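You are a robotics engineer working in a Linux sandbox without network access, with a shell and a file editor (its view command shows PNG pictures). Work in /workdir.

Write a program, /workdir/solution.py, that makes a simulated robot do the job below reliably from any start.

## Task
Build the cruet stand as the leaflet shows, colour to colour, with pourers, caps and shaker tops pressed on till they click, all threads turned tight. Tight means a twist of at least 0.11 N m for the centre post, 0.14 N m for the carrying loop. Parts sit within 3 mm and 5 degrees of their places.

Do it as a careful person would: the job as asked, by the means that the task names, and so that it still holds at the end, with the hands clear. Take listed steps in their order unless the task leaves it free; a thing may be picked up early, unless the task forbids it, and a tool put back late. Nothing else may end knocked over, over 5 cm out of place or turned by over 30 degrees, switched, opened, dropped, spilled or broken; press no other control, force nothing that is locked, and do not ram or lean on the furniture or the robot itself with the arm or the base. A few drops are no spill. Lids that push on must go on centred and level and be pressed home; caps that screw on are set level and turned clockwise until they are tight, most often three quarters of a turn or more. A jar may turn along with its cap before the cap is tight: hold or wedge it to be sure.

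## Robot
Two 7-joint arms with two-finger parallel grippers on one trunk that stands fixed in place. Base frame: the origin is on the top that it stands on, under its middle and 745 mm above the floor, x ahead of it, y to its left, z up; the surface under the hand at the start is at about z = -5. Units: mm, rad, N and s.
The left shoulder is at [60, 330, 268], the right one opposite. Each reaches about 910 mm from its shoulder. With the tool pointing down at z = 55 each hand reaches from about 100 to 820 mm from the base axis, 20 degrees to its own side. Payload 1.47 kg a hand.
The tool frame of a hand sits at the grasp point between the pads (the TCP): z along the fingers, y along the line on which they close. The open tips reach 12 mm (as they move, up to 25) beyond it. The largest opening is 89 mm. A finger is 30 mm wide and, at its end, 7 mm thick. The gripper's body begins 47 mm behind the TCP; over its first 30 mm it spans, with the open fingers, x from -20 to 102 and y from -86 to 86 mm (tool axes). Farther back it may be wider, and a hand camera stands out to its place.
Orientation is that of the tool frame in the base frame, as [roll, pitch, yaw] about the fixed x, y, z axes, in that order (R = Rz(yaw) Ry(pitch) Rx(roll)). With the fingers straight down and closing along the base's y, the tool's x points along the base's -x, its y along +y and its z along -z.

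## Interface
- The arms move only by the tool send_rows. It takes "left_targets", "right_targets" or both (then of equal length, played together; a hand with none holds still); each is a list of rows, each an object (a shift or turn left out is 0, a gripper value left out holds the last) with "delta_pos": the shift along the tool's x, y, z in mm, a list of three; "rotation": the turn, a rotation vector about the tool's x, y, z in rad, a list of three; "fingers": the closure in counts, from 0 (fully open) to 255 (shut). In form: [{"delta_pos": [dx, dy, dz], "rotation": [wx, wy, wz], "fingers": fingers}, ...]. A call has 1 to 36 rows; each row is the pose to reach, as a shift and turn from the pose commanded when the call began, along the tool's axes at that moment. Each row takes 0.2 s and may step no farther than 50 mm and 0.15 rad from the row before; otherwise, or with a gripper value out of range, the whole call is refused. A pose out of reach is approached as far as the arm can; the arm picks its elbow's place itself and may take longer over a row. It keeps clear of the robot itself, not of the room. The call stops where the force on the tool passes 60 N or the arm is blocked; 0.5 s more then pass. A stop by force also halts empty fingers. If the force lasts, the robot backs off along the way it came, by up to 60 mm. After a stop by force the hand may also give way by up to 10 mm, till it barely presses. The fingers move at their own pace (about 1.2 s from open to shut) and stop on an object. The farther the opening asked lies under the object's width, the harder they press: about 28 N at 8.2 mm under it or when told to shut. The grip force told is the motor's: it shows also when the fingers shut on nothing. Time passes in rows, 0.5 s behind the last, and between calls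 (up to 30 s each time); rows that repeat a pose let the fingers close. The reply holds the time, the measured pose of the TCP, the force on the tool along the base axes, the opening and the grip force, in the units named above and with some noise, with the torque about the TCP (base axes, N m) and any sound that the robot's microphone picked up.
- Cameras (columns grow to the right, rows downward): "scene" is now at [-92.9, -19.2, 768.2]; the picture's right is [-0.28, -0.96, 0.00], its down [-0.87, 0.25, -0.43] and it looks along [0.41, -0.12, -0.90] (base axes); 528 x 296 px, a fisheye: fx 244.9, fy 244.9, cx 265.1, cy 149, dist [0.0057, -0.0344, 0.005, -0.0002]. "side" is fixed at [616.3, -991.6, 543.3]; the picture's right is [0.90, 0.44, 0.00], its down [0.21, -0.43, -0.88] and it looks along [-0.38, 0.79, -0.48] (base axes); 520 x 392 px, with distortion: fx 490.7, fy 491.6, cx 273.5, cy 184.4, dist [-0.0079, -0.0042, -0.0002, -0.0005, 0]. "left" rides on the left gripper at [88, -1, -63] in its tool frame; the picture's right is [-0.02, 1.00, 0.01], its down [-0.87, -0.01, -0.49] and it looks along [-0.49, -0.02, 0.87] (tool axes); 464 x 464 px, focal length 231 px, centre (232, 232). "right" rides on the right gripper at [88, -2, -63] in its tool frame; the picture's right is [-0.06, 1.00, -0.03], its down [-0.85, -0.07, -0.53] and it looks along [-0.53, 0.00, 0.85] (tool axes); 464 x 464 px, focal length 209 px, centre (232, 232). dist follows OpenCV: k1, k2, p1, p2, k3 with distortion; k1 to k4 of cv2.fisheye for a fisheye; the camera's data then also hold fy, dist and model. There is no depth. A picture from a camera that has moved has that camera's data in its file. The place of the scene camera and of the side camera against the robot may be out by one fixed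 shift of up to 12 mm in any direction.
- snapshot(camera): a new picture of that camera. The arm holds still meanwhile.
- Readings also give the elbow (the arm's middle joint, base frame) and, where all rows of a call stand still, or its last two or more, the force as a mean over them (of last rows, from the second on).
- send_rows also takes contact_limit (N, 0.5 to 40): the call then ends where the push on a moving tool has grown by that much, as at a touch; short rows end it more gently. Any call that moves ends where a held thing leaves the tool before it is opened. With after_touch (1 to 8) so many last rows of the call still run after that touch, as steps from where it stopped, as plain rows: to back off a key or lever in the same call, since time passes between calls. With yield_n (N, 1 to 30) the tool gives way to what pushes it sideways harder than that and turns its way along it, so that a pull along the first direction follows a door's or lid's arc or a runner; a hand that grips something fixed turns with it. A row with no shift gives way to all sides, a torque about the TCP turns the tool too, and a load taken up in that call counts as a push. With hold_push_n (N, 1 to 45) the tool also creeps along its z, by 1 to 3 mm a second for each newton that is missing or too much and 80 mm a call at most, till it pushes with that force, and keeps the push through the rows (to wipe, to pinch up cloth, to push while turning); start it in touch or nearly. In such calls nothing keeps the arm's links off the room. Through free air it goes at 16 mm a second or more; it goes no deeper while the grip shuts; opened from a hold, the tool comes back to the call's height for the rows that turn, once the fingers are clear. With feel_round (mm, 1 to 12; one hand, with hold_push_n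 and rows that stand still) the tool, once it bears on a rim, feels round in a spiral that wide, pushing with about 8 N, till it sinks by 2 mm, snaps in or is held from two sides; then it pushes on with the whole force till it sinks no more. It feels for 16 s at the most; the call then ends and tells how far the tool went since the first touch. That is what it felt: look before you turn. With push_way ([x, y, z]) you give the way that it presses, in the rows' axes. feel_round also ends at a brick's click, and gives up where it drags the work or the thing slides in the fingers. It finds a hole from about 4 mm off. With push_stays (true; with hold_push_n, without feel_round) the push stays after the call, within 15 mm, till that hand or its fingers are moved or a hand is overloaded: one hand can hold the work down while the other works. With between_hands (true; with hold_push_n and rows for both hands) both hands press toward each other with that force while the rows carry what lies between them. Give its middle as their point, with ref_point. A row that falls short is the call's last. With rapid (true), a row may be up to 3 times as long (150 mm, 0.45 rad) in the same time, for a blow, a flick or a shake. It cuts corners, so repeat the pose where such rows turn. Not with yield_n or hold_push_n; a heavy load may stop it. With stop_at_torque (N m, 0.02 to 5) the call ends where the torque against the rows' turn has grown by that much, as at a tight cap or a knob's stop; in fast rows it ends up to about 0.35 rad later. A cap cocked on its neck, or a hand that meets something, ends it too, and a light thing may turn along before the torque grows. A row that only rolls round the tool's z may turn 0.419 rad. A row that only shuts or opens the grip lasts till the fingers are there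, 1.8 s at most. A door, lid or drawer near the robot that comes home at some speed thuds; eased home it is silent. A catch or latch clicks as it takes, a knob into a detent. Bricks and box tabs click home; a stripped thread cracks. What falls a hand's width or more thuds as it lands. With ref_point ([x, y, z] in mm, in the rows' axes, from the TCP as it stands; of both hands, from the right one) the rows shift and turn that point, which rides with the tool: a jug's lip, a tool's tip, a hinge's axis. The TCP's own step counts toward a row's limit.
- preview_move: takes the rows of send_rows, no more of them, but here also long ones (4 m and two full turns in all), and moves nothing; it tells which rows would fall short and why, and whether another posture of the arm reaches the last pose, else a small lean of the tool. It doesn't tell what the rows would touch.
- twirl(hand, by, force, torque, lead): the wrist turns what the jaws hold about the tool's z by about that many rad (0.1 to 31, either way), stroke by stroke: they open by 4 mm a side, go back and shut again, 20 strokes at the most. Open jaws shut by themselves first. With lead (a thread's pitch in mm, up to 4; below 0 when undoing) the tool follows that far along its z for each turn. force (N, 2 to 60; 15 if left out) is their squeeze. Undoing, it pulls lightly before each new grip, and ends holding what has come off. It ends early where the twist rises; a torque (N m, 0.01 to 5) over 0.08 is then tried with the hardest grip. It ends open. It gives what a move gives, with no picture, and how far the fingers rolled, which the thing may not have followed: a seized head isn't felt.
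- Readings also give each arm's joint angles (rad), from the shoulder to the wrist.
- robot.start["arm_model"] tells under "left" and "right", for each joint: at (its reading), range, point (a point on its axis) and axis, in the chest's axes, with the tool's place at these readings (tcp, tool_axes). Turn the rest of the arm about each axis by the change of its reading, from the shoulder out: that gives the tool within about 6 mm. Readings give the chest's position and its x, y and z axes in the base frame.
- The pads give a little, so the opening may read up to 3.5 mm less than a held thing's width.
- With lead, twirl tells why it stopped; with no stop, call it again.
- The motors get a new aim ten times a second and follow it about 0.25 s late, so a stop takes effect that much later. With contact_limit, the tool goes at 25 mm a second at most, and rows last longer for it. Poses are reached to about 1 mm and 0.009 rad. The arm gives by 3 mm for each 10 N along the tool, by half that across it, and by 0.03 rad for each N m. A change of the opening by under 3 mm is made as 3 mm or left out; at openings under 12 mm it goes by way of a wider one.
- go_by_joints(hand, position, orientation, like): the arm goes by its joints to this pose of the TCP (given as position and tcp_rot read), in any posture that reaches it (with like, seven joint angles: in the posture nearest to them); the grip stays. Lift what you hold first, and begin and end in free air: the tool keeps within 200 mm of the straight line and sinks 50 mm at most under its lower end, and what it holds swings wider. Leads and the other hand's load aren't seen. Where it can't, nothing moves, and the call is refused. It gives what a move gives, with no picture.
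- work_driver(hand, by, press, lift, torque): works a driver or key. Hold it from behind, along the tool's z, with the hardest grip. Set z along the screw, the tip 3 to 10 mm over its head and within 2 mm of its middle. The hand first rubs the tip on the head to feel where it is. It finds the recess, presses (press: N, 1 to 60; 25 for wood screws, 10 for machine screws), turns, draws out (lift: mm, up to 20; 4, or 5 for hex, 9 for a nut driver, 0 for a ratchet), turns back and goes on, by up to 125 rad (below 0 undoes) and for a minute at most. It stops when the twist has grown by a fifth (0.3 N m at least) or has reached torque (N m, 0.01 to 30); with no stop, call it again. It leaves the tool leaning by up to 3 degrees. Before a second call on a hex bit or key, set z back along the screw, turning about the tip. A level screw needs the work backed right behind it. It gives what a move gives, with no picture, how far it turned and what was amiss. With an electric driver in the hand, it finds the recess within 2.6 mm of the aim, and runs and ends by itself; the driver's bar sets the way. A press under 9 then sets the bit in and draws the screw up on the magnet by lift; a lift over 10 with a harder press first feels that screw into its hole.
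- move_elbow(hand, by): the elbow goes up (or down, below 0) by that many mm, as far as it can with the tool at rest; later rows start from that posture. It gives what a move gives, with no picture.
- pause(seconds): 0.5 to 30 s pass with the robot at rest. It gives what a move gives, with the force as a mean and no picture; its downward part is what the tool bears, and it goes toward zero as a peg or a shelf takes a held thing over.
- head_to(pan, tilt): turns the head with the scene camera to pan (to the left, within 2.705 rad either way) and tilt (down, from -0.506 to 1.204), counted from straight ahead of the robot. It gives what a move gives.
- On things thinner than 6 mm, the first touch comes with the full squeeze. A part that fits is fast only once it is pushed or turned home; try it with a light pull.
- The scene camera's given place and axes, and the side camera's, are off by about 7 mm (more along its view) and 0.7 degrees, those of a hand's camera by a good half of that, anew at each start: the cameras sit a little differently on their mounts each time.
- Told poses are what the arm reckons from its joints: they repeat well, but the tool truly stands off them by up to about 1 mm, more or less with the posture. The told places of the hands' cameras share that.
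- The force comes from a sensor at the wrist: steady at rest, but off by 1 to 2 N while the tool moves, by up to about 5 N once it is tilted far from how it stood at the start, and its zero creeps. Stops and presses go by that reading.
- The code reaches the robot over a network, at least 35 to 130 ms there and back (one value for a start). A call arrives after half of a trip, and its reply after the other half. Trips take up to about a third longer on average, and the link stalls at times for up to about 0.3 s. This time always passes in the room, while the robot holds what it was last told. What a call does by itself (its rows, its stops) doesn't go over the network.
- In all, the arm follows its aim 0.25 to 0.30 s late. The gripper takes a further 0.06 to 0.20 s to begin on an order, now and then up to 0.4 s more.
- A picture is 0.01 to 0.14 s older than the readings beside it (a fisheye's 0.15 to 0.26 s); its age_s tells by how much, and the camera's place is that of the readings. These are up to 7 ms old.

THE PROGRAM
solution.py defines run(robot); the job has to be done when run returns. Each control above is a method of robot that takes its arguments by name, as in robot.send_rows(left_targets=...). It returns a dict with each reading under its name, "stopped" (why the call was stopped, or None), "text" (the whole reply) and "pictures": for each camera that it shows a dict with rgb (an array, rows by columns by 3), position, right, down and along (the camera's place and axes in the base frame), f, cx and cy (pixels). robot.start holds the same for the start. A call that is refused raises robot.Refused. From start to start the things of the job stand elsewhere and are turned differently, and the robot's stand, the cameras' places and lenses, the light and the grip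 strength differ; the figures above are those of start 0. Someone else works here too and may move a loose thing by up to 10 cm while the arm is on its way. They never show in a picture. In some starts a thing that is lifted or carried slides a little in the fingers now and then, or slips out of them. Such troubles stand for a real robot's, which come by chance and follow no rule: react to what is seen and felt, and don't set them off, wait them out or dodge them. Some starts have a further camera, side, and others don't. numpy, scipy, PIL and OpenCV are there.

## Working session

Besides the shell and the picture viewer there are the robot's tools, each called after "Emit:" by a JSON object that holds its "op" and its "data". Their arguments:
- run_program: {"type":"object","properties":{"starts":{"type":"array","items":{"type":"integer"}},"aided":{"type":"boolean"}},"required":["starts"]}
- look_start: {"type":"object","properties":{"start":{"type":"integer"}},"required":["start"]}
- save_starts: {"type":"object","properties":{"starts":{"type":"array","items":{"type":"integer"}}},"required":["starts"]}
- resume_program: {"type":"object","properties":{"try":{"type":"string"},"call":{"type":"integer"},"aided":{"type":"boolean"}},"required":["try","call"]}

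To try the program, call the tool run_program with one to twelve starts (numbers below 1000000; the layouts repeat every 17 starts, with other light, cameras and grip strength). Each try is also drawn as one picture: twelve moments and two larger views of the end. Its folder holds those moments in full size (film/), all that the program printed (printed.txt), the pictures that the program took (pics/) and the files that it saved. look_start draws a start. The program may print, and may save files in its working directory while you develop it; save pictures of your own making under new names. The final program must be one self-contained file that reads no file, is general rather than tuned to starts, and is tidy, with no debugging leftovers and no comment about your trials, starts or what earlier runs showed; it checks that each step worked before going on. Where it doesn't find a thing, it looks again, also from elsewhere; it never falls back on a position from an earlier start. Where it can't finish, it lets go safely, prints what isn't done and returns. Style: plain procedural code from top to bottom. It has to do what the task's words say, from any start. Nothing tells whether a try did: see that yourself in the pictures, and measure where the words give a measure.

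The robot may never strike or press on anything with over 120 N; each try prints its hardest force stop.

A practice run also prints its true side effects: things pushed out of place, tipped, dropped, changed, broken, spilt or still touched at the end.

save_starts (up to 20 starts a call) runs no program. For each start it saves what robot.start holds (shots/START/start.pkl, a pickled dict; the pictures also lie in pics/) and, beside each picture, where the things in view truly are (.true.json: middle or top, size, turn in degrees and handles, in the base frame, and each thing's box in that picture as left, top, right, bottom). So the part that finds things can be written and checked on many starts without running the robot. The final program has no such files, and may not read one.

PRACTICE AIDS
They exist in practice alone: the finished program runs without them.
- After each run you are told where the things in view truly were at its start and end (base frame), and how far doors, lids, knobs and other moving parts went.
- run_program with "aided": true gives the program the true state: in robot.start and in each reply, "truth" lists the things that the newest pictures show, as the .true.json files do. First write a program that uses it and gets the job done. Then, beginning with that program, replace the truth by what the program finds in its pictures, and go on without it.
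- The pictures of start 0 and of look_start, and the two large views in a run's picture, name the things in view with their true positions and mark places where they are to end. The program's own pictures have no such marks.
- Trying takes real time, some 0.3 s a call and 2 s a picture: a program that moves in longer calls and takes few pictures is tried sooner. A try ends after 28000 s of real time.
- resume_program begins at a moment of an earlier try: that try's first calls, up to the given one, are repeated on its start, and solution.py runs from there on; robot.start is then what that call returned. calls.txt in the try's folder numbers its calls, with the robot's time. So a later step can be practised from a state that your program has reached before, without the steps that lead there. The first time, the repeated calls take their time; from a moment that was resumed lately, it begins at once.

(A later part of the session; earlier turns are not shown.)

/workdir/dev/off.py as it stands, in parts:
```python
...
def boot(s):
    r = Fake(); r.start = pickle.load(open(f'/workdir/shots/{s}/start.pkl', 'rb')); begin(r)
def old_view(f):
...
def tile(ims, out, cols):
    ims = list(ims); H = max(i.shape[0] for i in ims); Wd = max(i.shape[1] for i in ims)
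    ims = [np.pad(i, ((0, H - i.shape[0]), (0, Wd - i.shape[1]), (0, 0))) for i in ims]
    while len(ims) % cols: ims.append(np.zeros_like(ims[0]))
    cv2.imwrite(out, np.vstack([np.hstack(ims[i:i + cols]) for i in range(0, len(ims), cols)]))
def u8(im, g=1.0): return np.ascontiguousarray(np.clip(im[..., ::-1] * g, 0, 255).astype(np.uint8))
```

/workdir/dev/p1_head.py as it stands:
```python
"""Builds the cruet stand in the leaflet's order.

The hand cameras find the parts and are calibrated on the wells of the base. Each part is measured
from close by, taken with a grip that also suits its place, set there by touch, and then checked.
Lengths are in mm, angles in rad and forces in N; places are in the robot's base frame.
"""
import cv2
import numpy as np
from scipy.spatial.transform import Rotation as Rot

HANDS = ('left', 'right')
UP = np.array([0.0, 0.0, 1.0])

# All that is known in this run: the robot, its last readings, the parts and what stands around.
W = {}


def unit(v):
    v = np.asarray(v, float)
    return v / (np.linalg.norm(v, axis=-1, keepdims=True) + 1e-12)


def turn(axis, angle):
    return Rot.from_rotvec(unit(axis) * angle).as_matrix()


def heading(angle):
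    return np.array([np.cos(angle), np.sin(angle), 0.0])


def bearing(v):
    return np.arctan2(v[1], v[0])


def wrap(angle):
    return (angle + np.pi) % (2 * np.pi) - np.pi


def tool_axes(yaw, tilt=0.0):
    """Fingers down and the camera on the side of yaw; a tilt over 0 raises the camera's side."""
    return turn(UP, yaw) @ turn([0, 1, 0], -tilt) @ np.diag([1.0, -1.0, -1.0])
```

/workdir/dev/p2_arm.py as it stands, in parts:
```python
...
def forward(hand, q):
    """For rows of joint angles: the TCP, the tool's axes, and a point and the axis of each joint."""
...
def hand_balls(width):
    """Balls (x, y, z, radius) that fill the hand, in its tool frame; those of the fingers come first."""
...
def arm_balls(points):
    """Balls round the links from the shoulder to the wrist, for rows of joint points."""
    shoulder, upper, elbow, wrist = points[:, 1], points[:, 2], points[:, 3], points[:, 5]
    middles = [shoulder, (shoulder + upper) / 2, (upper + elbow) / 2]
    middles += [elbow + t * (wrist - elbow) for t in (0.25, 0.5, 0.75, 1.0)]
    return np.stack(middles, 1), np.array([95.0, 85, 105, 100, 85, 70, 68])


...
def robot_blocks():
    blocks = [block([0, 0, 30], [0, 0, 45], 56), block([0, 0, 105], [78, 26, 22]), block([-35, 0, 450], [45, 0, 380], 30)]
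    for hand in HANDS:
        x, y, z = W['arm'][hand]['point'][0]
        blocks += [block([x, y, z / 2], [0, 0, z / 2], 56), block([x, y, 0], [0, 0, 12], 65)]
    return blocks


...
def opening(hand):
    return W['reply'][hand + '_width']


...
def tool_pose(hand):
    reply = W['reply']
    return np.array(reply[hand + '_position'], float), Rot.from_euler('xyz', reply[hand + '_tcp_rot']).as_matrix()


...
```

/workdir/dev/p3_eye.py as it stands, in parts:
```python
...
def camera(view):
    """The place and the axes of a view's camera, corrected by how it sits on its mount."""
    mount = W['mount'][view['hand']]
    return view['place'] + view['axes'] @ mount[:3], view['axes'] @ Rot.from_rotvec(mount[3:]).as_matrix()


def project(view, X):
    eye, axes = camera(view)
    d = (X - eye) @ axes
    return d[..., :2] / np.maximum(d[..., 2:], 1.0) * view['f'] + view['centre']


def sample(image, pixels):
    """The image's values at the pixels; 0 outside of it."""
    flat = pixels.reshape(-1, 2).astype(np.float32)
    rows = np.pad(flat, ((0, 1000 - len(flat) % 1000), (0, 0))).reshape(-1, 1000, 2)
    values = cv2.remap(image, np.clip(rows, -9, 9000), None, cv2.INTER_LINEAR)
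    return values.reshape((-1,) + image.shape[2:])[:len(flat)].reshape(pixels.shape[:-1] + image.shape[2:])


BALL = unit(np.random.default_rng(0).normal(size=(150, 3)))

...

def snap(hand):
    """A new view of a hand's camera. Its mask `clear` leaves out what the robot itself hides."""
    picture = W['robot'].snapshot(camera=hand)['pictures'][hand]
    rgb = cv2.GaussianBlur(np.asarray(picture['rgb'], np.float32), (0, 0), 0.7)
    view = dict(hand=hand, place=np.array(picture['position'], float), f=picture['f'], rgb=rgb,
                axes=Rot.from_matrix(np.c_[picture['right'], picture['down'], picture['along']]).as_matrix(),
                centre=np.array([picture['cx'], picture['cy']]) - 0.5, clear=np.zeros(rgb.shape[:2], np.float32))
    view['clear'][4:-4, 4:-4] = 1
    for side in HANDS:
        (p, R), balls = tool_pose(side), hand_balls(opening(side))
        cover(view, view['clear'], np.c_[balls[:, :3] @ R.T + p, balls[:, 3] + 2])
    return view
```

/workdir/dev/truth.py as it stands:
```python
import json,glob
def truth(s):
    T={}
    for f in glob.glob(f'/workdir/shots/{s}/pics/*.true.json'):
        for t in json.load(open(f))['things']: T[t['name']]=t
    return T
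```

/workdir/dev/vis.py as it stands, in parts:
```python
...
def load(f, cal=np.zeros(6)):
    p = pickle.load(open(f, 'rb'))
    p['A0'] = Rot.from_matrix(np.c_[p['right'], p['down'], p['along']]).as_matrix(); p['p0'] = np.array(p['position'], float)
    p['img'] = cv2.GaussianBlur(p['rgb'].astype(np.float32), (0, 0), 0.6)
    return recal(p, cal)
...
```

View /tmp/m.png

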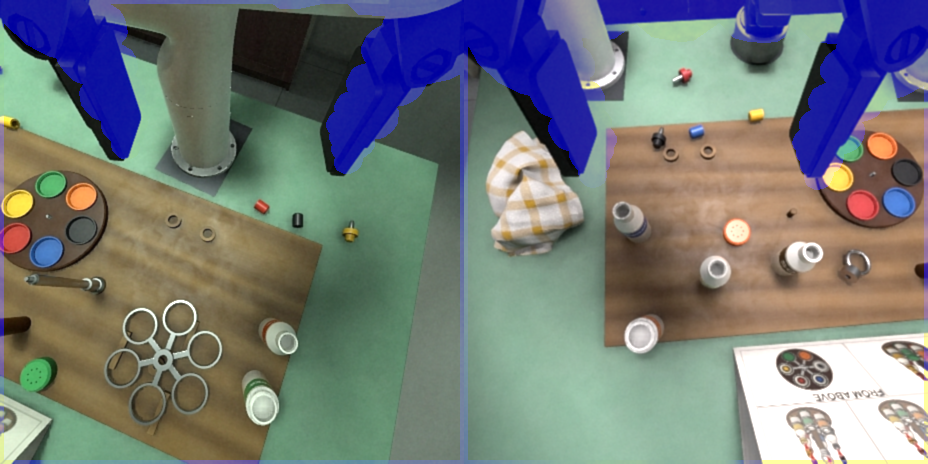

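```bash
cd /workdir/dev; python - <<'EOF'
s=open('p3_eye.py').read()
a=s.index('BALL = unit'); b=s.index('def snap')
s=s[:a]+'''BALL = unit(np.random.default_rng(0).normal(size=(100, 3)))


def cover(view, mask, balls):
    """Clears the mask where the hull of some balls (x, y, z, radius) stands in the picture."""
    eye, axes = camera(view)
    X = (balls[:, None, :3] + balls[:, None, 3:] * BALL).reshape(-1, 3)
    X = X[(X - eye) @ axes[:, 2] > 10]
    if len(X) > 2:
        cv2.fillConvexPoly(mask, cv2.convexHull(project(view, X).astype(np.int32)), 0)


'''+s[b:]
a=s.index('    for side in HANDS:'); b=s.index('    return view\n',a)
s=s[:a]+'''    (p, R), balls = tool_pose(hand), hand_balls(opening(hand))
    for group in (balls[:20], balls[20:40], balls[40:43], balls[43:46], balls[46:64]):
        cover(view, view['clear'], np.c_[group[:, :3] @ R.T + p, 1.25 * group[:, 3] + 1])
'''+s[b:]
open('p3_eye.py','w').write(s)
EOF
cat > h2.py <<'EOF'
from off import *
ORDER=['blue','black','orange','green','yellow','red']
HUE=dict(blue=218,orange=22,green=135,yellow=47,red=0)
res={}
for s in (0,1,20,5,7,8,10,11,12,13,14,15):
    boot(s); views=[old_view(f) for f in sorted(glob.glob(f'../runs/008_start{s}/s[lr]*.pkl'))]
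    xs,ys=np.arange(50,700,4.),np.arange(-500,500,4.)
    G=np.stack(np.meshgrid(xs,ys,[18.],indexing='ij'),-1)[:,:,0]
    acc=0;n=0
    for v in views:
        hsv=cv2.cvtColor(v['rgb'],cv2.COLOR_RGB2HSV)
        m=np.stack([np.exp(-0.5*(((hsv[...,0]-HUE[c]+180)%360-180)/(25 if c in('blue','green') else 11))**2)*np.clip((hsv[...,1]-0.35)/0.3,0,1) for c in HUE],-1)
        px=project(v,G); w=sample(v['clear'],px)
        acc=acc+np.stack([sample(m[...,i].astype(np.float32),px) for i in range(5)],-1)*w[...,None]; n=n+w
    M=cv2.GaussianBlur(acc/(n[...,None]+0.5),(0,0),3)-cv2.GaussianBlur(acc/(n[...,None]+0.5),(0,0),9)
    best=(-1,)
    for yaw in np.arange(0,360,6):
        sc=0
        for i,c in enumerate(HUE):
            d=np.round(15*heading(np.radians(yaw+60*ORDER.index(c)))[:2]).astype(int)
            sc=sc+np.sqrt(np.maximum(np.roll(M[...,i],-d,(0,1)),0))
        k=np.unravel_index(sc.argmax(),sc.shape)
        if sc[k]>best[0]: best=(sc[k],G[k],yaw)
    print(s,best); res[s]=best
    for h in HANDS:
        out=[]
        for c in ORDER:
            X=best[1]+60*heading(np.radians(best[2]+60*ORDER.index(c)))
            cols=[sample(v['rgb'],project(v,X[None]))[0] for v in views if v['hand']==h and sample(cv2.erode(v['clear'],np.ones((15,15))),project(v,X[None]))[0]>0.99]
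            if cols: out.append(np.round(cv2.cvtColor(np.median(cols,0)[None,None].astype(np.float32),cv2.COLOR_RGB2HSV)[0,0]*[1,100,1]).astype(int))
        print('   ',h[0],*out)
pickle.dump(res,open('/tmp/bases.pkl','wb'))
EOF
python h2.py
```

```text
0 (np.float32(3.0997567), array([ 286., -156.,   18.]), np.int64(30))
    l [223  56 150] [141  50 121] [ 45  74 186] [  6  67 149]
    r [225  63 164] [232   9  55] [ 26  75 165] [149  48 122] [ 48  71 186] [  2  57 159]
1 (np.float32(3.1297174), array([306., 168.,  18.]), np.int64(36))
    l [213  57 121] [144   8  52] [ 27  68 174] [134  51 127] [ 49  64 176] [  6  60 139]
    r [218  62 151] [276   4  46] [ 20  69 208] [132  42 129] [ 40  66 210] [359  62 164]
20 (np.float32(3.324204), array([ 330., -116.,   18.]), np.int64(30))
    l [221  55 141] [17  8 64] [ 18  67 196] [127  44 120] [ 39  77 205] [  2  65 171]
    r [214  63 113] [118   8  49] [ 21  73 154] [129  51  98] [ 45  75 156] [  2  65 130]
5 (np.float32(3.1877298), array([350., 160.,  18.]), np.int64(24))
    l [222  59 142] [76  1 51] [ 24  71 170] [131  37 120] [ 45  70 188] [  7  68 153]
    r [ 27  74 159] [134  51 119] [ 49  69 173] [  7  65 132]
7 (np.float32(3.0552034), array([314.,  40.,  18.]), np.int64(30))
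    l [219  56 151] [139   7  66] [ 22  75 176] [134  44 119] [ 44  74 174] [  3  62 150]
    r [220  54 125] [299   5  52] [ 16  69 163] [128  46 103] [ 37  68 182] [355  59 145]
8 (np.float32(2.9532409), array([ 270., -188.,   18.]), np.int64(30))
    l [221  59 164] [136  49 125] [ 41  77 203] [  0  65 168]
    r [225  56 161] [246   6  53] [ 21  65 162] [135  44 127] [ 39  68 206] [357  60 175]
10 (np.float32(3.1661077), array([ 338., -196.,   18.]), np.int64(36))
    l [223  61 162] [291   3  63] [ 24  81 207] [  5  71 156]
    r [222  61 151] [19  2 47] [ 29  82 184] [135  50 126] [ 45  78 192] [  9  73 164]
11 (np.float32(3.0804734), array([338.,  28.,  18.]), np.int64(24))
    l [225  52 147] [232  10  67] [ 22  54 164] [150  38 114] [ 46  62 157] [  4  54 135]
    r [221  68 142] [223  16  54] [ 21  69 171] [143  49 112] [ 43  66 167] [359  59 142]
12 (np.float32(3.131179), array([ 334., -136.,   18.]), np.int64(36))
    l [217  58 125] [126   4  60] [ 24  65 171] [133  49 110] [ 47  73 167] [  6  63 133]
    r [215  67 109] [182  22  41] [ 27  59 113] [148  49  91] [ 55  57 129] [ 1 54 98]
13 (np.float32(3.1565237), array([306., 276.,  18.]), np.int64(36))
    l [222  55 148] [261   8  67] [ 22  68 167] [143  44 108] [ 44  66 171] [  6  59 139]
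    r [221  67 127] [348   9  38] [ 23  87 179] [132  49 110] [ 41  82 190] [  6  77 155]
14 (np.float32(3.2526948), array([ 298., -156.,   18.]), np.int64(30))
    l [222  71 118] [236  15  51] [ 18  70 146] [143  57  84] [ 42  83 135] [357  70 110]
    r [224  58 131] [274  11  45] [ 18  71 164] [136  36  92] [ 37  67 164] [357  62 138]
15 (np.float32(2.9309013), array([310., -76.,  18.]), np.int64(24))
    l [223  57 121] [251  12  64] [  9  48 162] [141  36 100] [ 37  65 160] [352  62 123]
    r [213  62 112] [191  14  49] [ 22  64 142] [138  49  94] [ 48  56 130] [358  51 113]
```

```bash
cd /workdir/dev; cat > h3.py <<'EOF'
from off import *
names=['black spout cap','black pourer','wooden sleeve','centre post','carrying loop','ring plate','soy cruet','pepper shaker']
ims={}
S=(0,1,20,5,7,8,10,11,12,13,14,15)
for s in S:
    boot(s); views=[old_view(f) for f in sorted(glob.glob(f'../runs/008_start{s}/s[lr]*.pkl'))]; T=truth(s)
    for n in names:
        im=np.zeros((140,140,3),np.uint8)
        if n in T:
            X=np.array(T[n].get('middle',T[n].get('top')),float)[None]
            vs=[v for v in views if sample(cv2.erode(v['clear'],np.ones((41,41))),project(v,X))[0]>0.99]
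            if vs:
                v=min(vs,key=lambda v:np.linalg.norm(camera(v)[0]-X))
                r=35 if 'black' in n else 50 if 'loop' in n else 110 if 'plate' in n else 80
                im=cv2.resize(u8(cv2.getRectSubPix(v['rgb'],(r,r),tuple(project(v,X)[0])),1.5),(140,140),interpolation=cv2.INTER_CUBIC)
        ims[n,s]=im
tile([ims[n,s] for n in names for s in S],'/tmp/m.png',12)
print(T['carrying loop'])
EOF
python h3.py
```

```text
Traceback (most recent call last):
  File "/workdir/dev/h3.py", line 11, in <module>
    vs=[v for v in views if sample(cv2.erode(v['clear'],np.ones((41,41))),project(v,X))[0]>0.99]
                            ~~~~~~~~~~~~~~~~~~~~~~~~~~~~~~~~~~~~~~~~~~~~~~~~~~~~~~~~~~~^^^
IndexError: too many indices for array: array is 0-dimensional, but 1 were indexed
```

View /tmp/m.png

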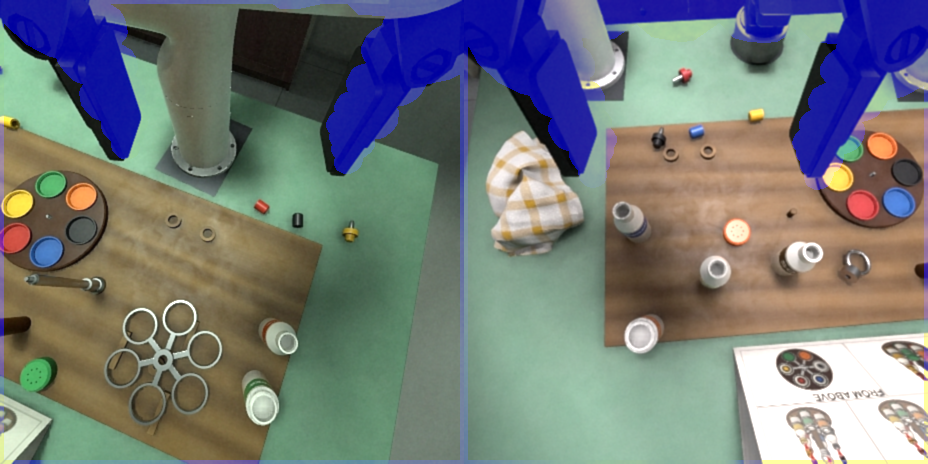

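```bash
cd /workdir/dev; python -c "
from truth import *
T=truth(0); print(T['carrying loop'], T['centre post'])"
```

```text
{'name': 'carrying loop', 'centre': [470.0, -197.0, 12.0], 'size': [45.0, 26.0, 57.0], 'yaw': -103.0, 'tilt': 104, 'foot_top_z': [-7.0, 31.0]} {'name': 'centre post', 'centre': [318.0, -8.0, 75.0], 'size': [28.0, 27.0, 143.0], 'yaw': -154.0, 'tilt': 0, 'foot_top_z': [3.0, 146.0]}
```

```bash
cd /workdir/dev; sed -i "s/T\[n\].get('middle',T\[n\].get('top'))/T[n]['centre']/" h3.py; python h3.py
```

```text
{'name': 'carrying loop', 'centre': [503.0, -111.0, 16.0], 'size': [45.0, 26.0, 57.0], 'yaw': 142.0, 'tilt': 104, 'foot_top_z': [-3.0, 35.0], 'box': [57, 186, 98, 212]}
```

View /tmp/m.png

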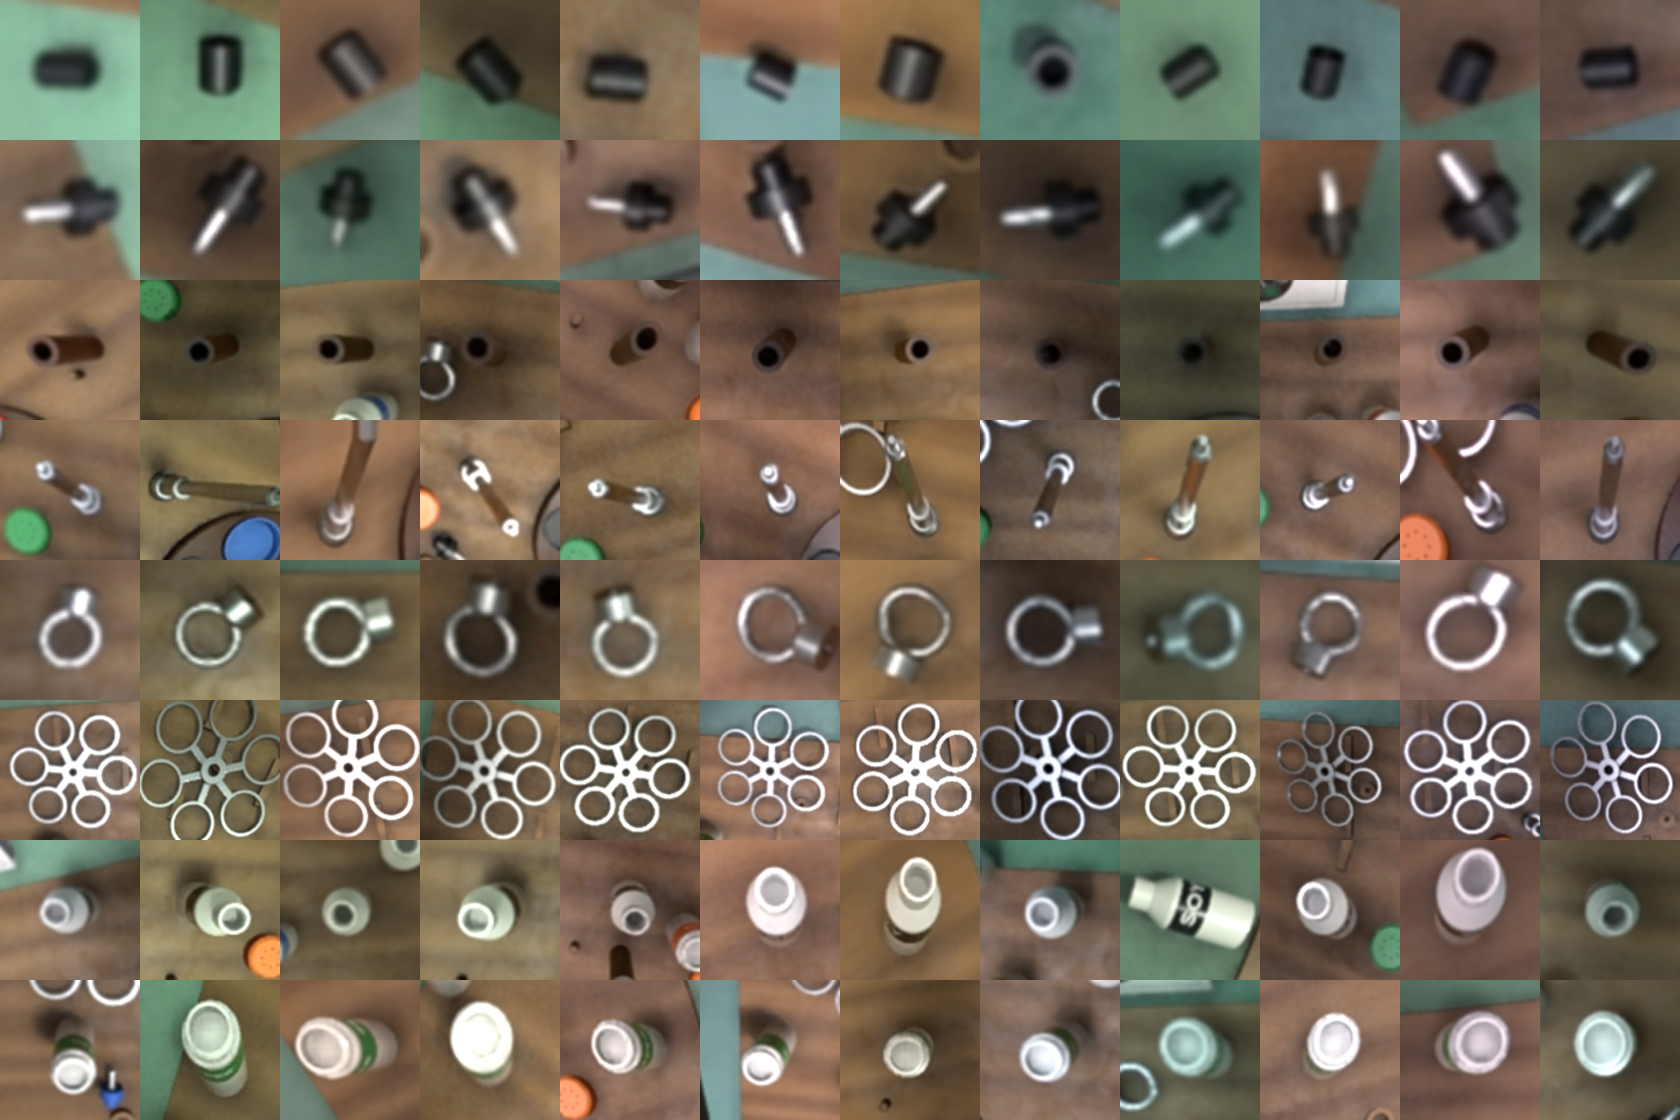

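```bash
cd /workdir/dev
cat > p4_shape.py <<'EOF'


# ---------------------------------------------------------------- shapes

def solid(profile, at=(0, 0, 0), axis=UP):
    """A turned body. Its profile is a polygon of (radius, height), counterclockwise."""
    profile = np.array(profile, float)
    mask = np.zeros((int(4 * profile[:, 1].max()) + 9, int(4 * profile[:, 0].max()) + 5), np.uint8)
    cv2.fillPoly(mask, [np.round((profile + [0, 1]) * 64).astype(np.int32)], 1, shift=4)
    return dict(profile=profile, at=np.array(at, float), axis=np.array(axis, float), mask=cv2.erode(mask, np.ones((3, 3))) > 0)


def tube(inner, outer, height, **place):
    return solid([(inner, 0), (outer, 0), (outer, height), (inner, height)], **place)


def inside(shape, X):
    hit = np.zeros(X.shape[:-1], bool)
    for s in shape:
        d = X - s['at']
        z = d @ s['axis']
        r = np.sqrt(np.maximum((d * d).sum(-1) - z * z, 0))
        rows, columns = s['mask'].shape
        hit |= s['mask'][np.clip(np.round(4 * z + 4).astype(int), 0, rows - 1), np.minimum(np.round(4 * r).astype(int), columns - 1)]
    return hit


def contours(s, eye):
    """Points on the rims and on the sides of a turned body as seen from eye, with their tangents."""
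    a, profile = s['axis'], s['profile']
    height = (eye - s['at']) @ a
    u = eye - s['at'] - height * a + 1e-6
    distance, u = np.linalg.norm(u), unit(u)
    v = np.cross(a, u)
    sides = np.roll(profile, -1, 0) - profile
    normals = unit(np.c_[sides[:, 1], -sides[:, 0]])
    points, tangents = [], []
    for i, ((r, z), (dr, dz)) in enumerate(zip(profile, sides)):
        angle = (np.arange(int(2 * r)) + 0.5) * 2 * np.pi / max(int(2 * r), 1)
        faces = [(distance * np.cos(angle) - r) * n[0] + (height - z) * n[1] > 0 for n in (normals[i - 1], normals[i])]
        angle = angle[(faces[0] != faces[1]) | (faces[0] & (normals[i - 1] @ normals[i] < 0.5))]
        out = np.cos(angle)[:, None] * u + np.sin(angle)[:, None] * v
        points.append(r * out + z * a)
        tangents.append(np.cross(a, out))
        cosine = (r + (height - z) * dr / dz) / distance if dz and r else 1
        for sign in (-1, 1) if abs(cosine) < 1 else ():
            out = cosine * u + sign * np.sqrt(1 - cosine ** 2) * v
            count = int(np.hypot(dr, dz) / 3 + 0.5)
            t = (np.arange(count)[:, None] + 0.5) / max(count, 1)
            points.append((r + t * dr) * out + (z + t * dz) * a)
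            tangents.append(np.tile(unit(dr * out + dz * a), (count, 1)))
    return np.vstack(points) + s['at'], np.vstack(tangents)


def outline(shape, eye):
    """The edges of a shape that show from eye: points, tangents, and which lie against the background."""
    X, T = (np.vstack(rows) for rows in zip(*(contours(s, eye) for s in shape)))
    ray, steps = unit(eye - X)[:, None], np.r_[1:12, 12:60:2, 60:150:5][:, None]
    shown = ~inside(shape, X[:, None] + ray * steps).any(1)
    X, T, ray = X[shown], T[shown], ray[shown]
    across = 0.8 * unit(np.cross(T, ray[:, 0]))
    behind = [inside(shape, Y[:, None] + ray * np.r_[-steps, [[0]], steps]).any(1) for Y in (X + across, X - across)]
    return X, T, behind[0] != behind[1]


def find_edges(view, image, X, T, reach):
    """For outline points: how a shift moves each across its edge, the way to that edge, and a weight."""
    across = unit(np.cross(T, camera(view)[0] - X))
    pixel = project(view, X)
    normal = unit(project(view, X + 0.1 * T) - pixel) @ [[0, 1], [-1, 0]]
    gain = ((project(view, X + 0.1 * across) - pixel) * normal).sum(1) * 10
    t = np.arange(-reach - 1, reach + 1.01, 0.25)
    values = sample(image, pixel[:, None] + normal[:, None] * t[:, None])
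    slope, t = np.linalg.norm(values[:, 6:] - values[:, :-6], axis=2), t[3:-3]
    peak = np.argmax(slope * np.exp(-0.5 * (t / reach) ** 2), 1)
    top = slope[np.arange(len(X)), peak]
    share = np.maximum(slope - 0.6 * top[:, None], 0) * (np.abs(t - t[peak, None]) < 1.3) + 1e-9
    weight = top ** 2 / (top ** 2 + 100) * (sample(view['clear'], pixel) > 0.99)
    return across * gain[:, None], (share * t).sum(1) / share.sum(1), weight


def fit(shape, p, R, views, spread, grey=1.0, mount_spread=1e-4, reaches=(4, 3, 2, 1.5, 1.5)):
    """Moves a shape till its outline lies on the edges in the views; also gives the share that does.

    spread tells how far it may shift along, and turn about, the base's axes. grey is the weight of
    brightness against colour. With mount_spread 1 the cameras' mounts are fitted along with it."""
    images = [view['rgb'] - (1 - grey) * view['rgb'].mean(2, keepdims=True) for view in views]
    stiffness = 0.25 / np.r_[spread, mount_spread * np.tile([4, 4, 5, 0.008, 0.008, 0.008], 2)] ** 2
    moved, share = np.r_[np.zeros(6), W['mount']['left'], W['mount']['right']] * (mount_spread == 1), 0.0
    for reach in reaches:
        rows, ways, weights, counts = [], [], [], []
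        for view, image in zip(views, images):
            eye = camera(view)[0]
            X, T, outer = outline(shape, (eye - p) @ R)
            X, T = X @ R.T + p, T @ R.T
            shift, way, weight = find_edges(view, image, X, T, reach)
            mounts = [np.hstack([shift @ view['axes'], np.cross(X - eye, shift) @ view['axes']]) * -(view['hand'] == hand) for hand in HANDS]
            rows.append(np.hstack([shift, np.cross(X - p, shift)] + mounts))
            ways.append(way)
            weights.append(weight * np.where(outer, 1, 0.4))
            counts.append(outer & (weight > 0))
        J, way, weight, counted = np.vstack(rows), np.hstack(ways), np.hstack(weights), np.hstack(counts)
        step = np.zeros(18)
        for _ in range(6):
            trust = weight / (1 + ((way - J @ step) / (0.35 * reach)) ** 2)
            step = np.linalg.solve(J.T @ (J * trust[:, None]) + np.diag(stiffness), J.T @ (trust * way) - stiffness * moved)
        moved += step
        p, R, share = p + step[:3], Rot.from_rotvec(step[3:6]).as_matrix() @ R, trust[counted].sum() / (counted.sum() + 10)
        W['mount']['left'] += step[6:12]
        W['mount']['right'] += step[12:]
    return p, R, share
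EOF
cat > h4.py <<'EOF'
from off import *
B=pickle.load(open('/tmp/bases.pkl','rb'))
wells=[tube(0,25.4,0.6,at=60*heading(np.radians(60*k))-0.6*UP) for k in (0,2,3,4,5)]
ims=[];out={}
for s in B:
    boot(s); views=[old_view(f) for f in sorted(glob.glob(f'../runs/008_start{s}/s[lr]*.pkl'))]; T=truth(s)
    bz=T['centre post']['foot_top_z'][0]
    t=time.time()
    p,R,q=fit(wells,B[s][1]*[1,1,0]+[0,0,bz+16.6],turn(UP,np.radians(B[s][2])),views,[10,10,0.05,1e-4,1e-4,1],0.1,1,(6,5,4,3,2,1.5,1.5))
    print(s,p,round(np.degrees(bearing(R[:,0])),1),round(q,2),W['mount']['left']*[1,1,1,200,200,200],W['mount']['right']*[1,1,1,200,200,200],round(time.time()-t,1))
    out[s]=(p,R,dict(W['mount']))
    F=R@turn(UP,-np.radians(30))
    xs,ys=np.arange(450,-350,-2.5),np.arange(700,-700,-2.5)
    G=np.stack(np.meshgrid(xs,ys,[-16.6],indexing='ij'),-1)[:,:,0]@F.T+p
    acc=0;n=0
    for v in views:
        px=project(v,G); w=sample(v['clear'],px)*unit(camera(v)[0]-G)[...,2]**30
        acc=acc+sample(v['rgb'],px)*w[...,None]; n=n+w
    im=u8(acc/(n[...,None]+1e-20),1.3)
    im[20::40,::40]=(0,255,255); cv2.putText(im,str(s),(4,14),0,0.5,(0,255,255),1); ims.append(im)
tile(ims,'/tmp/m.png',3)
pickle.dump(out,open('bases.pkl','wb'))
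EOF
python h4.py
```

```text
0 [ 285.5  -156.98   19.6 ] 33.5 0.7 [-0.58  1.43  3.55  0.92 -1.7  -1.09] [-1.29  2.67  1.7   1.29  0.19 -0.06] 0.9
1 [308.46 170.44  24.61] 34.4 0.75 [-3.88  1.73 -4.76  1.45 -0.12 -0.88] [-6.17 -1.75  2.27 -0.38  0.8   1.48] 1.0
20 [ 327.5  -121.14   17.6 ] 33.1 0.74 [ 1.98  2.29 -1.5  -0.98 -1.08  0.92] [ 1.67  2.96 -0.39  1.13  0.59 -0.2 ] 1.0
5 [346.1  159.26  14.6 ] 26.1 0.72 [ 0.54 -2.42  8.55 -1.03  0.75  1.02] [-1.56  1.78 -4.07  0.11  0.73  0.33] 1.0
7 [314.95  37.2   18.6 ] 27.3 0.76 [-3.02 -0.27 -5.74  1.53  3.17  0.27] [-0.45  0.39  1.49 -0.22 -0.63 -0.86] 1.0
8 [ 271.35 -183.75   24.61] 32.2 0.72 [ 1.31 -2.26  2.09 -0.33 -1.27 -0.29] [-2.05  3.12 -1.32  1.4  -1.42 -0.11] 0.9
10 [ 341.21 -195.43   19.6 ] 34.1 0.76 [-2.45 -2.85  2.59  0.65 -0.81  0.63] [ 0.42 -2.17  2.38  0.69 -0.63 -0.52] 0.9
11 [340.    33.66  18.6 ] 23.5 0.72 [-3.58 -1.31  2.32 -0.8   1.05  0.05] [ -0.67  -3.2  -10.09  -0.77  -0.81   0.55] 1.0
12 [ 333.92 -131.59   16.6 ] 33.5 0.62 [-0.13 -1.71  0.76 -0.88 -0.58  0.72] [-9.74  1.28 -1.52  0.91  1.26 -1.09] 1.0
13 [307.74 275.41  15.6 ] 35.2 0.76 [ 2.65 -2.36  4.32 -0.14  0.77  0.47] [-1.49  1.97 -3.01  1.17  0.29  1.  ] 1.0
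14 [ 298.96 -158.36   19.6 ] 29.2 0.72 [-2.37  0.51 -0.61  0.52  1.06 -0.62] [ 1.86  1.45  7.88 -0.38 -0.33 -0.67] 1.0
15 [307.72 -79.51  23.6 ] 25.7 0.69 [-0.51  4.92 -2.18  1.52  0.79  0.06] [ 2.37  0.83 13.12  0.85 -1.17 -1.03] 1.0
```

View /tmp/m.png

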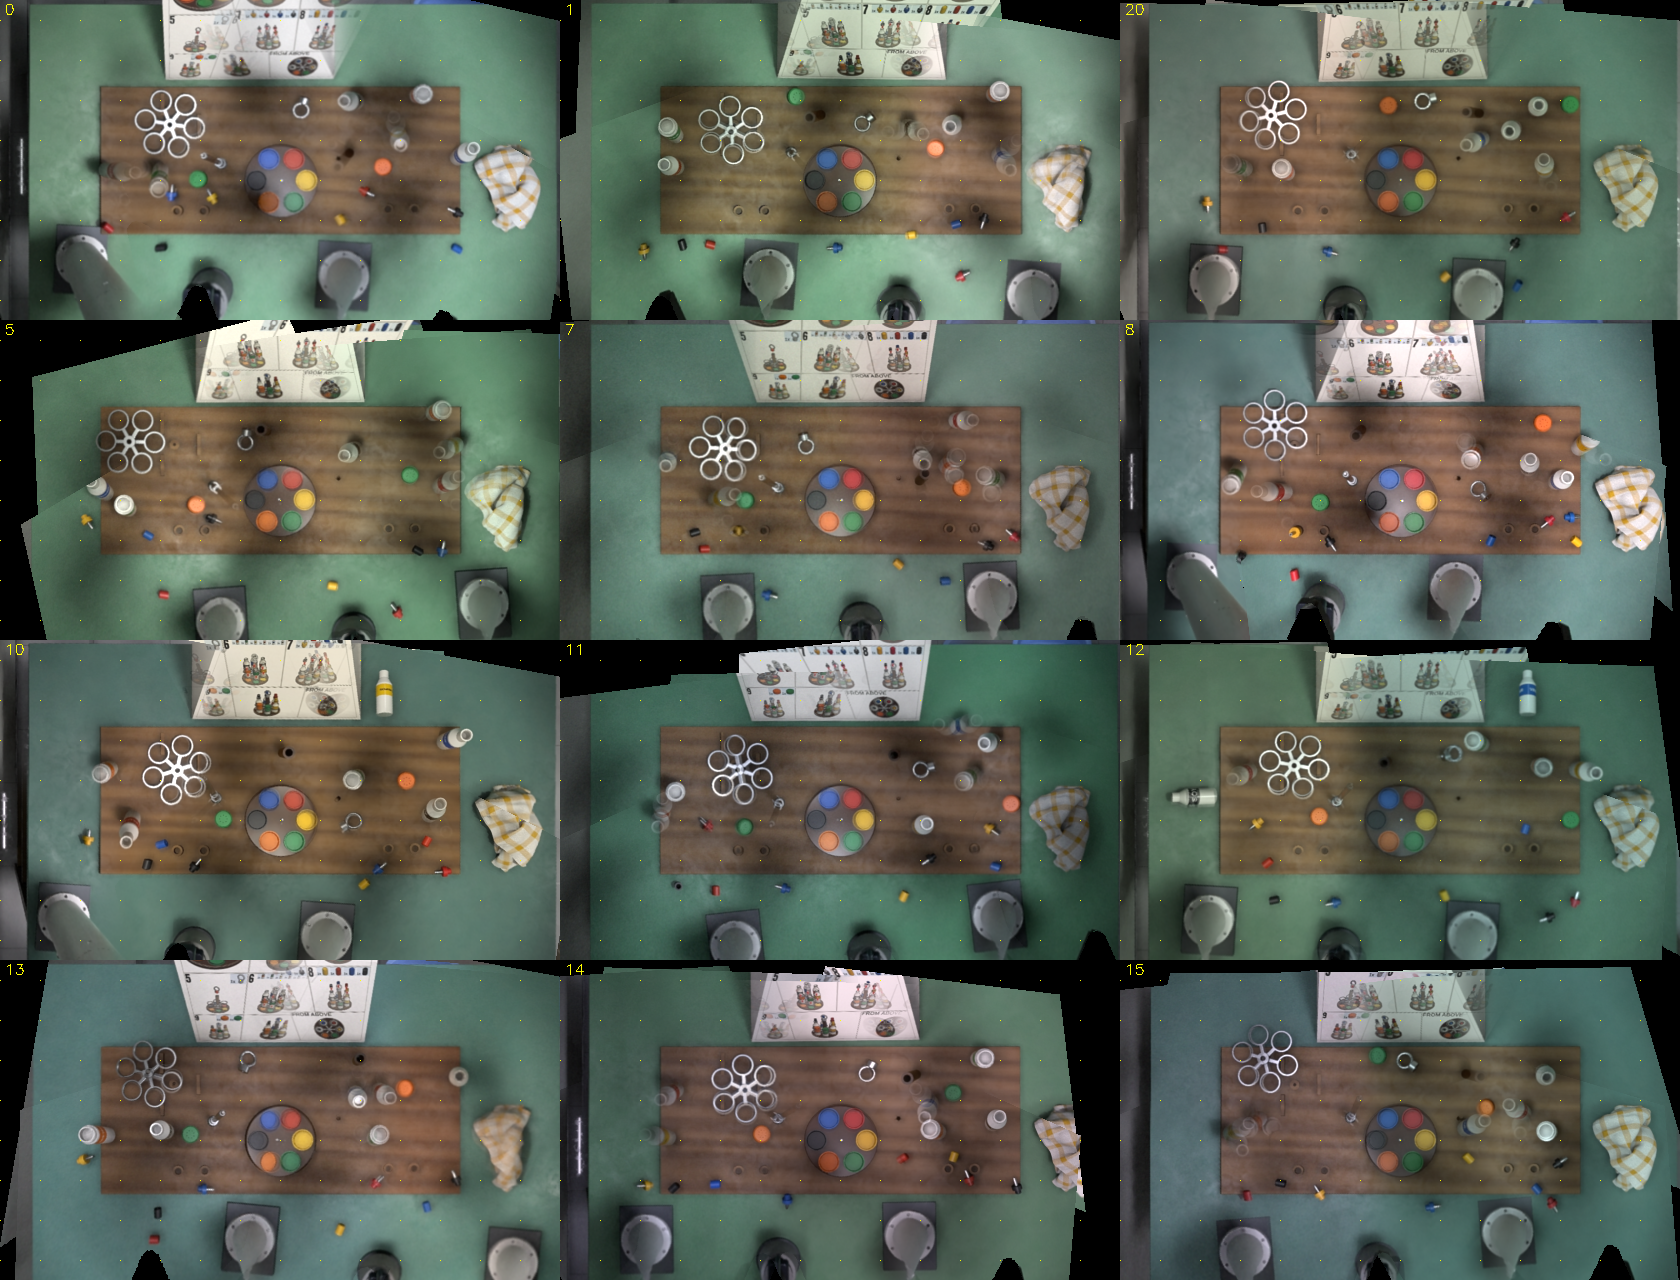

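```bash
cd /workdir/dev; cat > h5.py <<'EOF'
from off import *
B=pickle.load(open('bases.pkl','rb'))
st=[];side=[]
for s in B:
    boot(s); views=[old_view(f) for f in sorted(glob.glob(f'../runs/008_start{s}/s[lr]*.pkl'))]
    p,R,W['mount']=B[s]
    F=R@turn(UP,-np.radians(30))
    xs,ys=np.arange(280,-160,-1/1.5),np.arange(470,-690,-1/1.5)
    G=np.stack(np.meshgrid(xs,ys,[-13.6],indexing='ij'),-1)[:,:,0]@F.T+p
    acc=0;n=0
    for v in views:
        px=project(v,G); w=sample(v['clear'],px)*unit(camera(v)[0]-G)[...,2]**30
        acc=acc+sample(v['rgb'],px)*w[...,None]; n=n+w
    st.append(u8(acc/(n[...,None]+1e-20),1.5))
    if s in (0,8,10):
        tcp={0:238.7,8:271.3,10:303.7}[s]
        q0=pickle.load(open(f'../runs/008_start{s}/sleft2.pkl','rb'))['q']['left']
        q=np.linspace(q0,[0.88,-0.94,0.12,2.55,-0.06,1.33,0.67],200); f=forward('left',q); k=np.argmin(abs(f[0][:,0]-tcp))
        b,r=arm_balls(f[2][k:k+1]); print(s,'ball y+r',((b[0]-p)@F)[:,1]+r, 'elbow',((f[2][k,3]-p)@F))
im=np.median(st,0).astype(np.uint8)
for x in range(-150,280,50):
    for y in range(-650,470,50): cv2.circle(im,(int((470-y)*1.5),int((280-x)*1.5)),1 if x%100 or y%100 else 2,(0,255,255) if x and y else (0,0,255),-1)
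cv2.imwrite('/tmp/m.png',im)
EOF
python h5.py
```

```text
0 ball y+r [595.06 673.75 767.6  675.36 587.97 500.57 426.18] elbow [-320.98  647.76  474.16]
8 ball y+r [616.57 682.77 763.8  675.45 592.27 509.09 438.92] elbow [-316.48  643.63  484.32]
10 ball y+r [639.02 696.57 768.24 680.72 599.07 517.43 448.78] elbow [-357.72  647.37  502.99]
```

View /tmp/m.png

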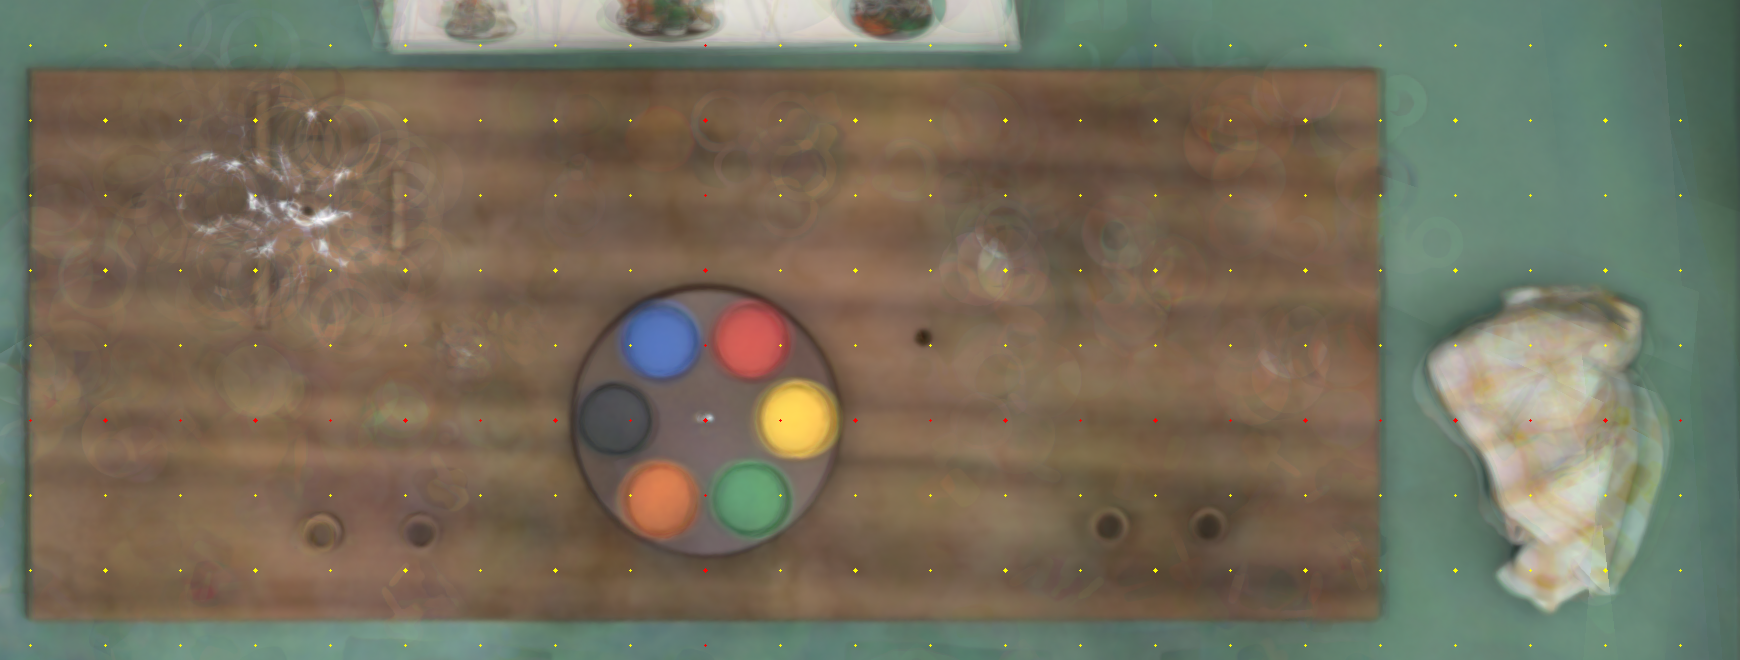

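```bash
cd /workdir/dev; cat > h6.py <<'EOF'
from off import *
B=pickle.load(open('bases.pkl','rb'))
ims=[]
def draw(v,im,pts,c):
    pts=np.array(pts,float); X=np.vstack([np.linspace(a,b,30) for a,b in zip(pts,pts[1:])]); X=X[(X-camera(v)[0])@camera(v)[1][:,2]>20]
    if len(X)>1: cv2.polylines(im,[(project(v,X)*1.2).astype(np.int32)],False,c,1)
def drawblock(v,im,b,c):
    a=np.linspace(0,2*np.pi,33)+0.01; ring=np.c_[np.sign(np.cos(a))*b['half'][0]+b['radius']*np.cos(a),np.sign(np.sin(a))*b['half'][1]+b['radius']*np.sin(a),0*a]
    for z in np.linspace(-1,1,max(2,int(b['half'][2]/25))): draw(v,im,(ring+z*b['half'][2]*UP)@b['axes'].T+b['middle'],c)
for s,n in ((0,'sleft0'),(10,'sleft0'),(0,'sleft2'),(10,'sright1'),(1,'sleft3'),(1,'sright3')):
    boot(s); v=old_view(f'../runs/008_start{s}/{n}.pkl'); p,R,W['mount']=B[s]; F=R@turn(UP,-np.radians(30))
    im=cv2.resize(u8(255*(v['rgb']/255)**0.6),None,fx=1.2,fy=1.2)
    T=lambda pts:np.array(pts,float)@F.T+p
    for y,c in ((700,(0,0,255)),(750,(0,255,255)),(800,(255,0,0))): draw(v,im,T([[-400,y,-765],[900,y,-765]]),c)
    y0=78 if s==0 else 10
    a=np.radians(50); d=np.array([np.cos(a),0,np.sin(a)])*300
    c=np.array([[253,y0+210,-24],[253,y0-210,-24]]); draw(v,im,T([c[0],c[1],c[1]+d,c[0]+d,c[0]]),(255,0,255))
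    for b in robot_blocks(): drawblock(v,im,b,(0,255,0))
    ims.append(im[::-1,::-1])
tile(ims,'/tmp/m.png',3)
EOF
python h6.py
```

```text
(no output)
```

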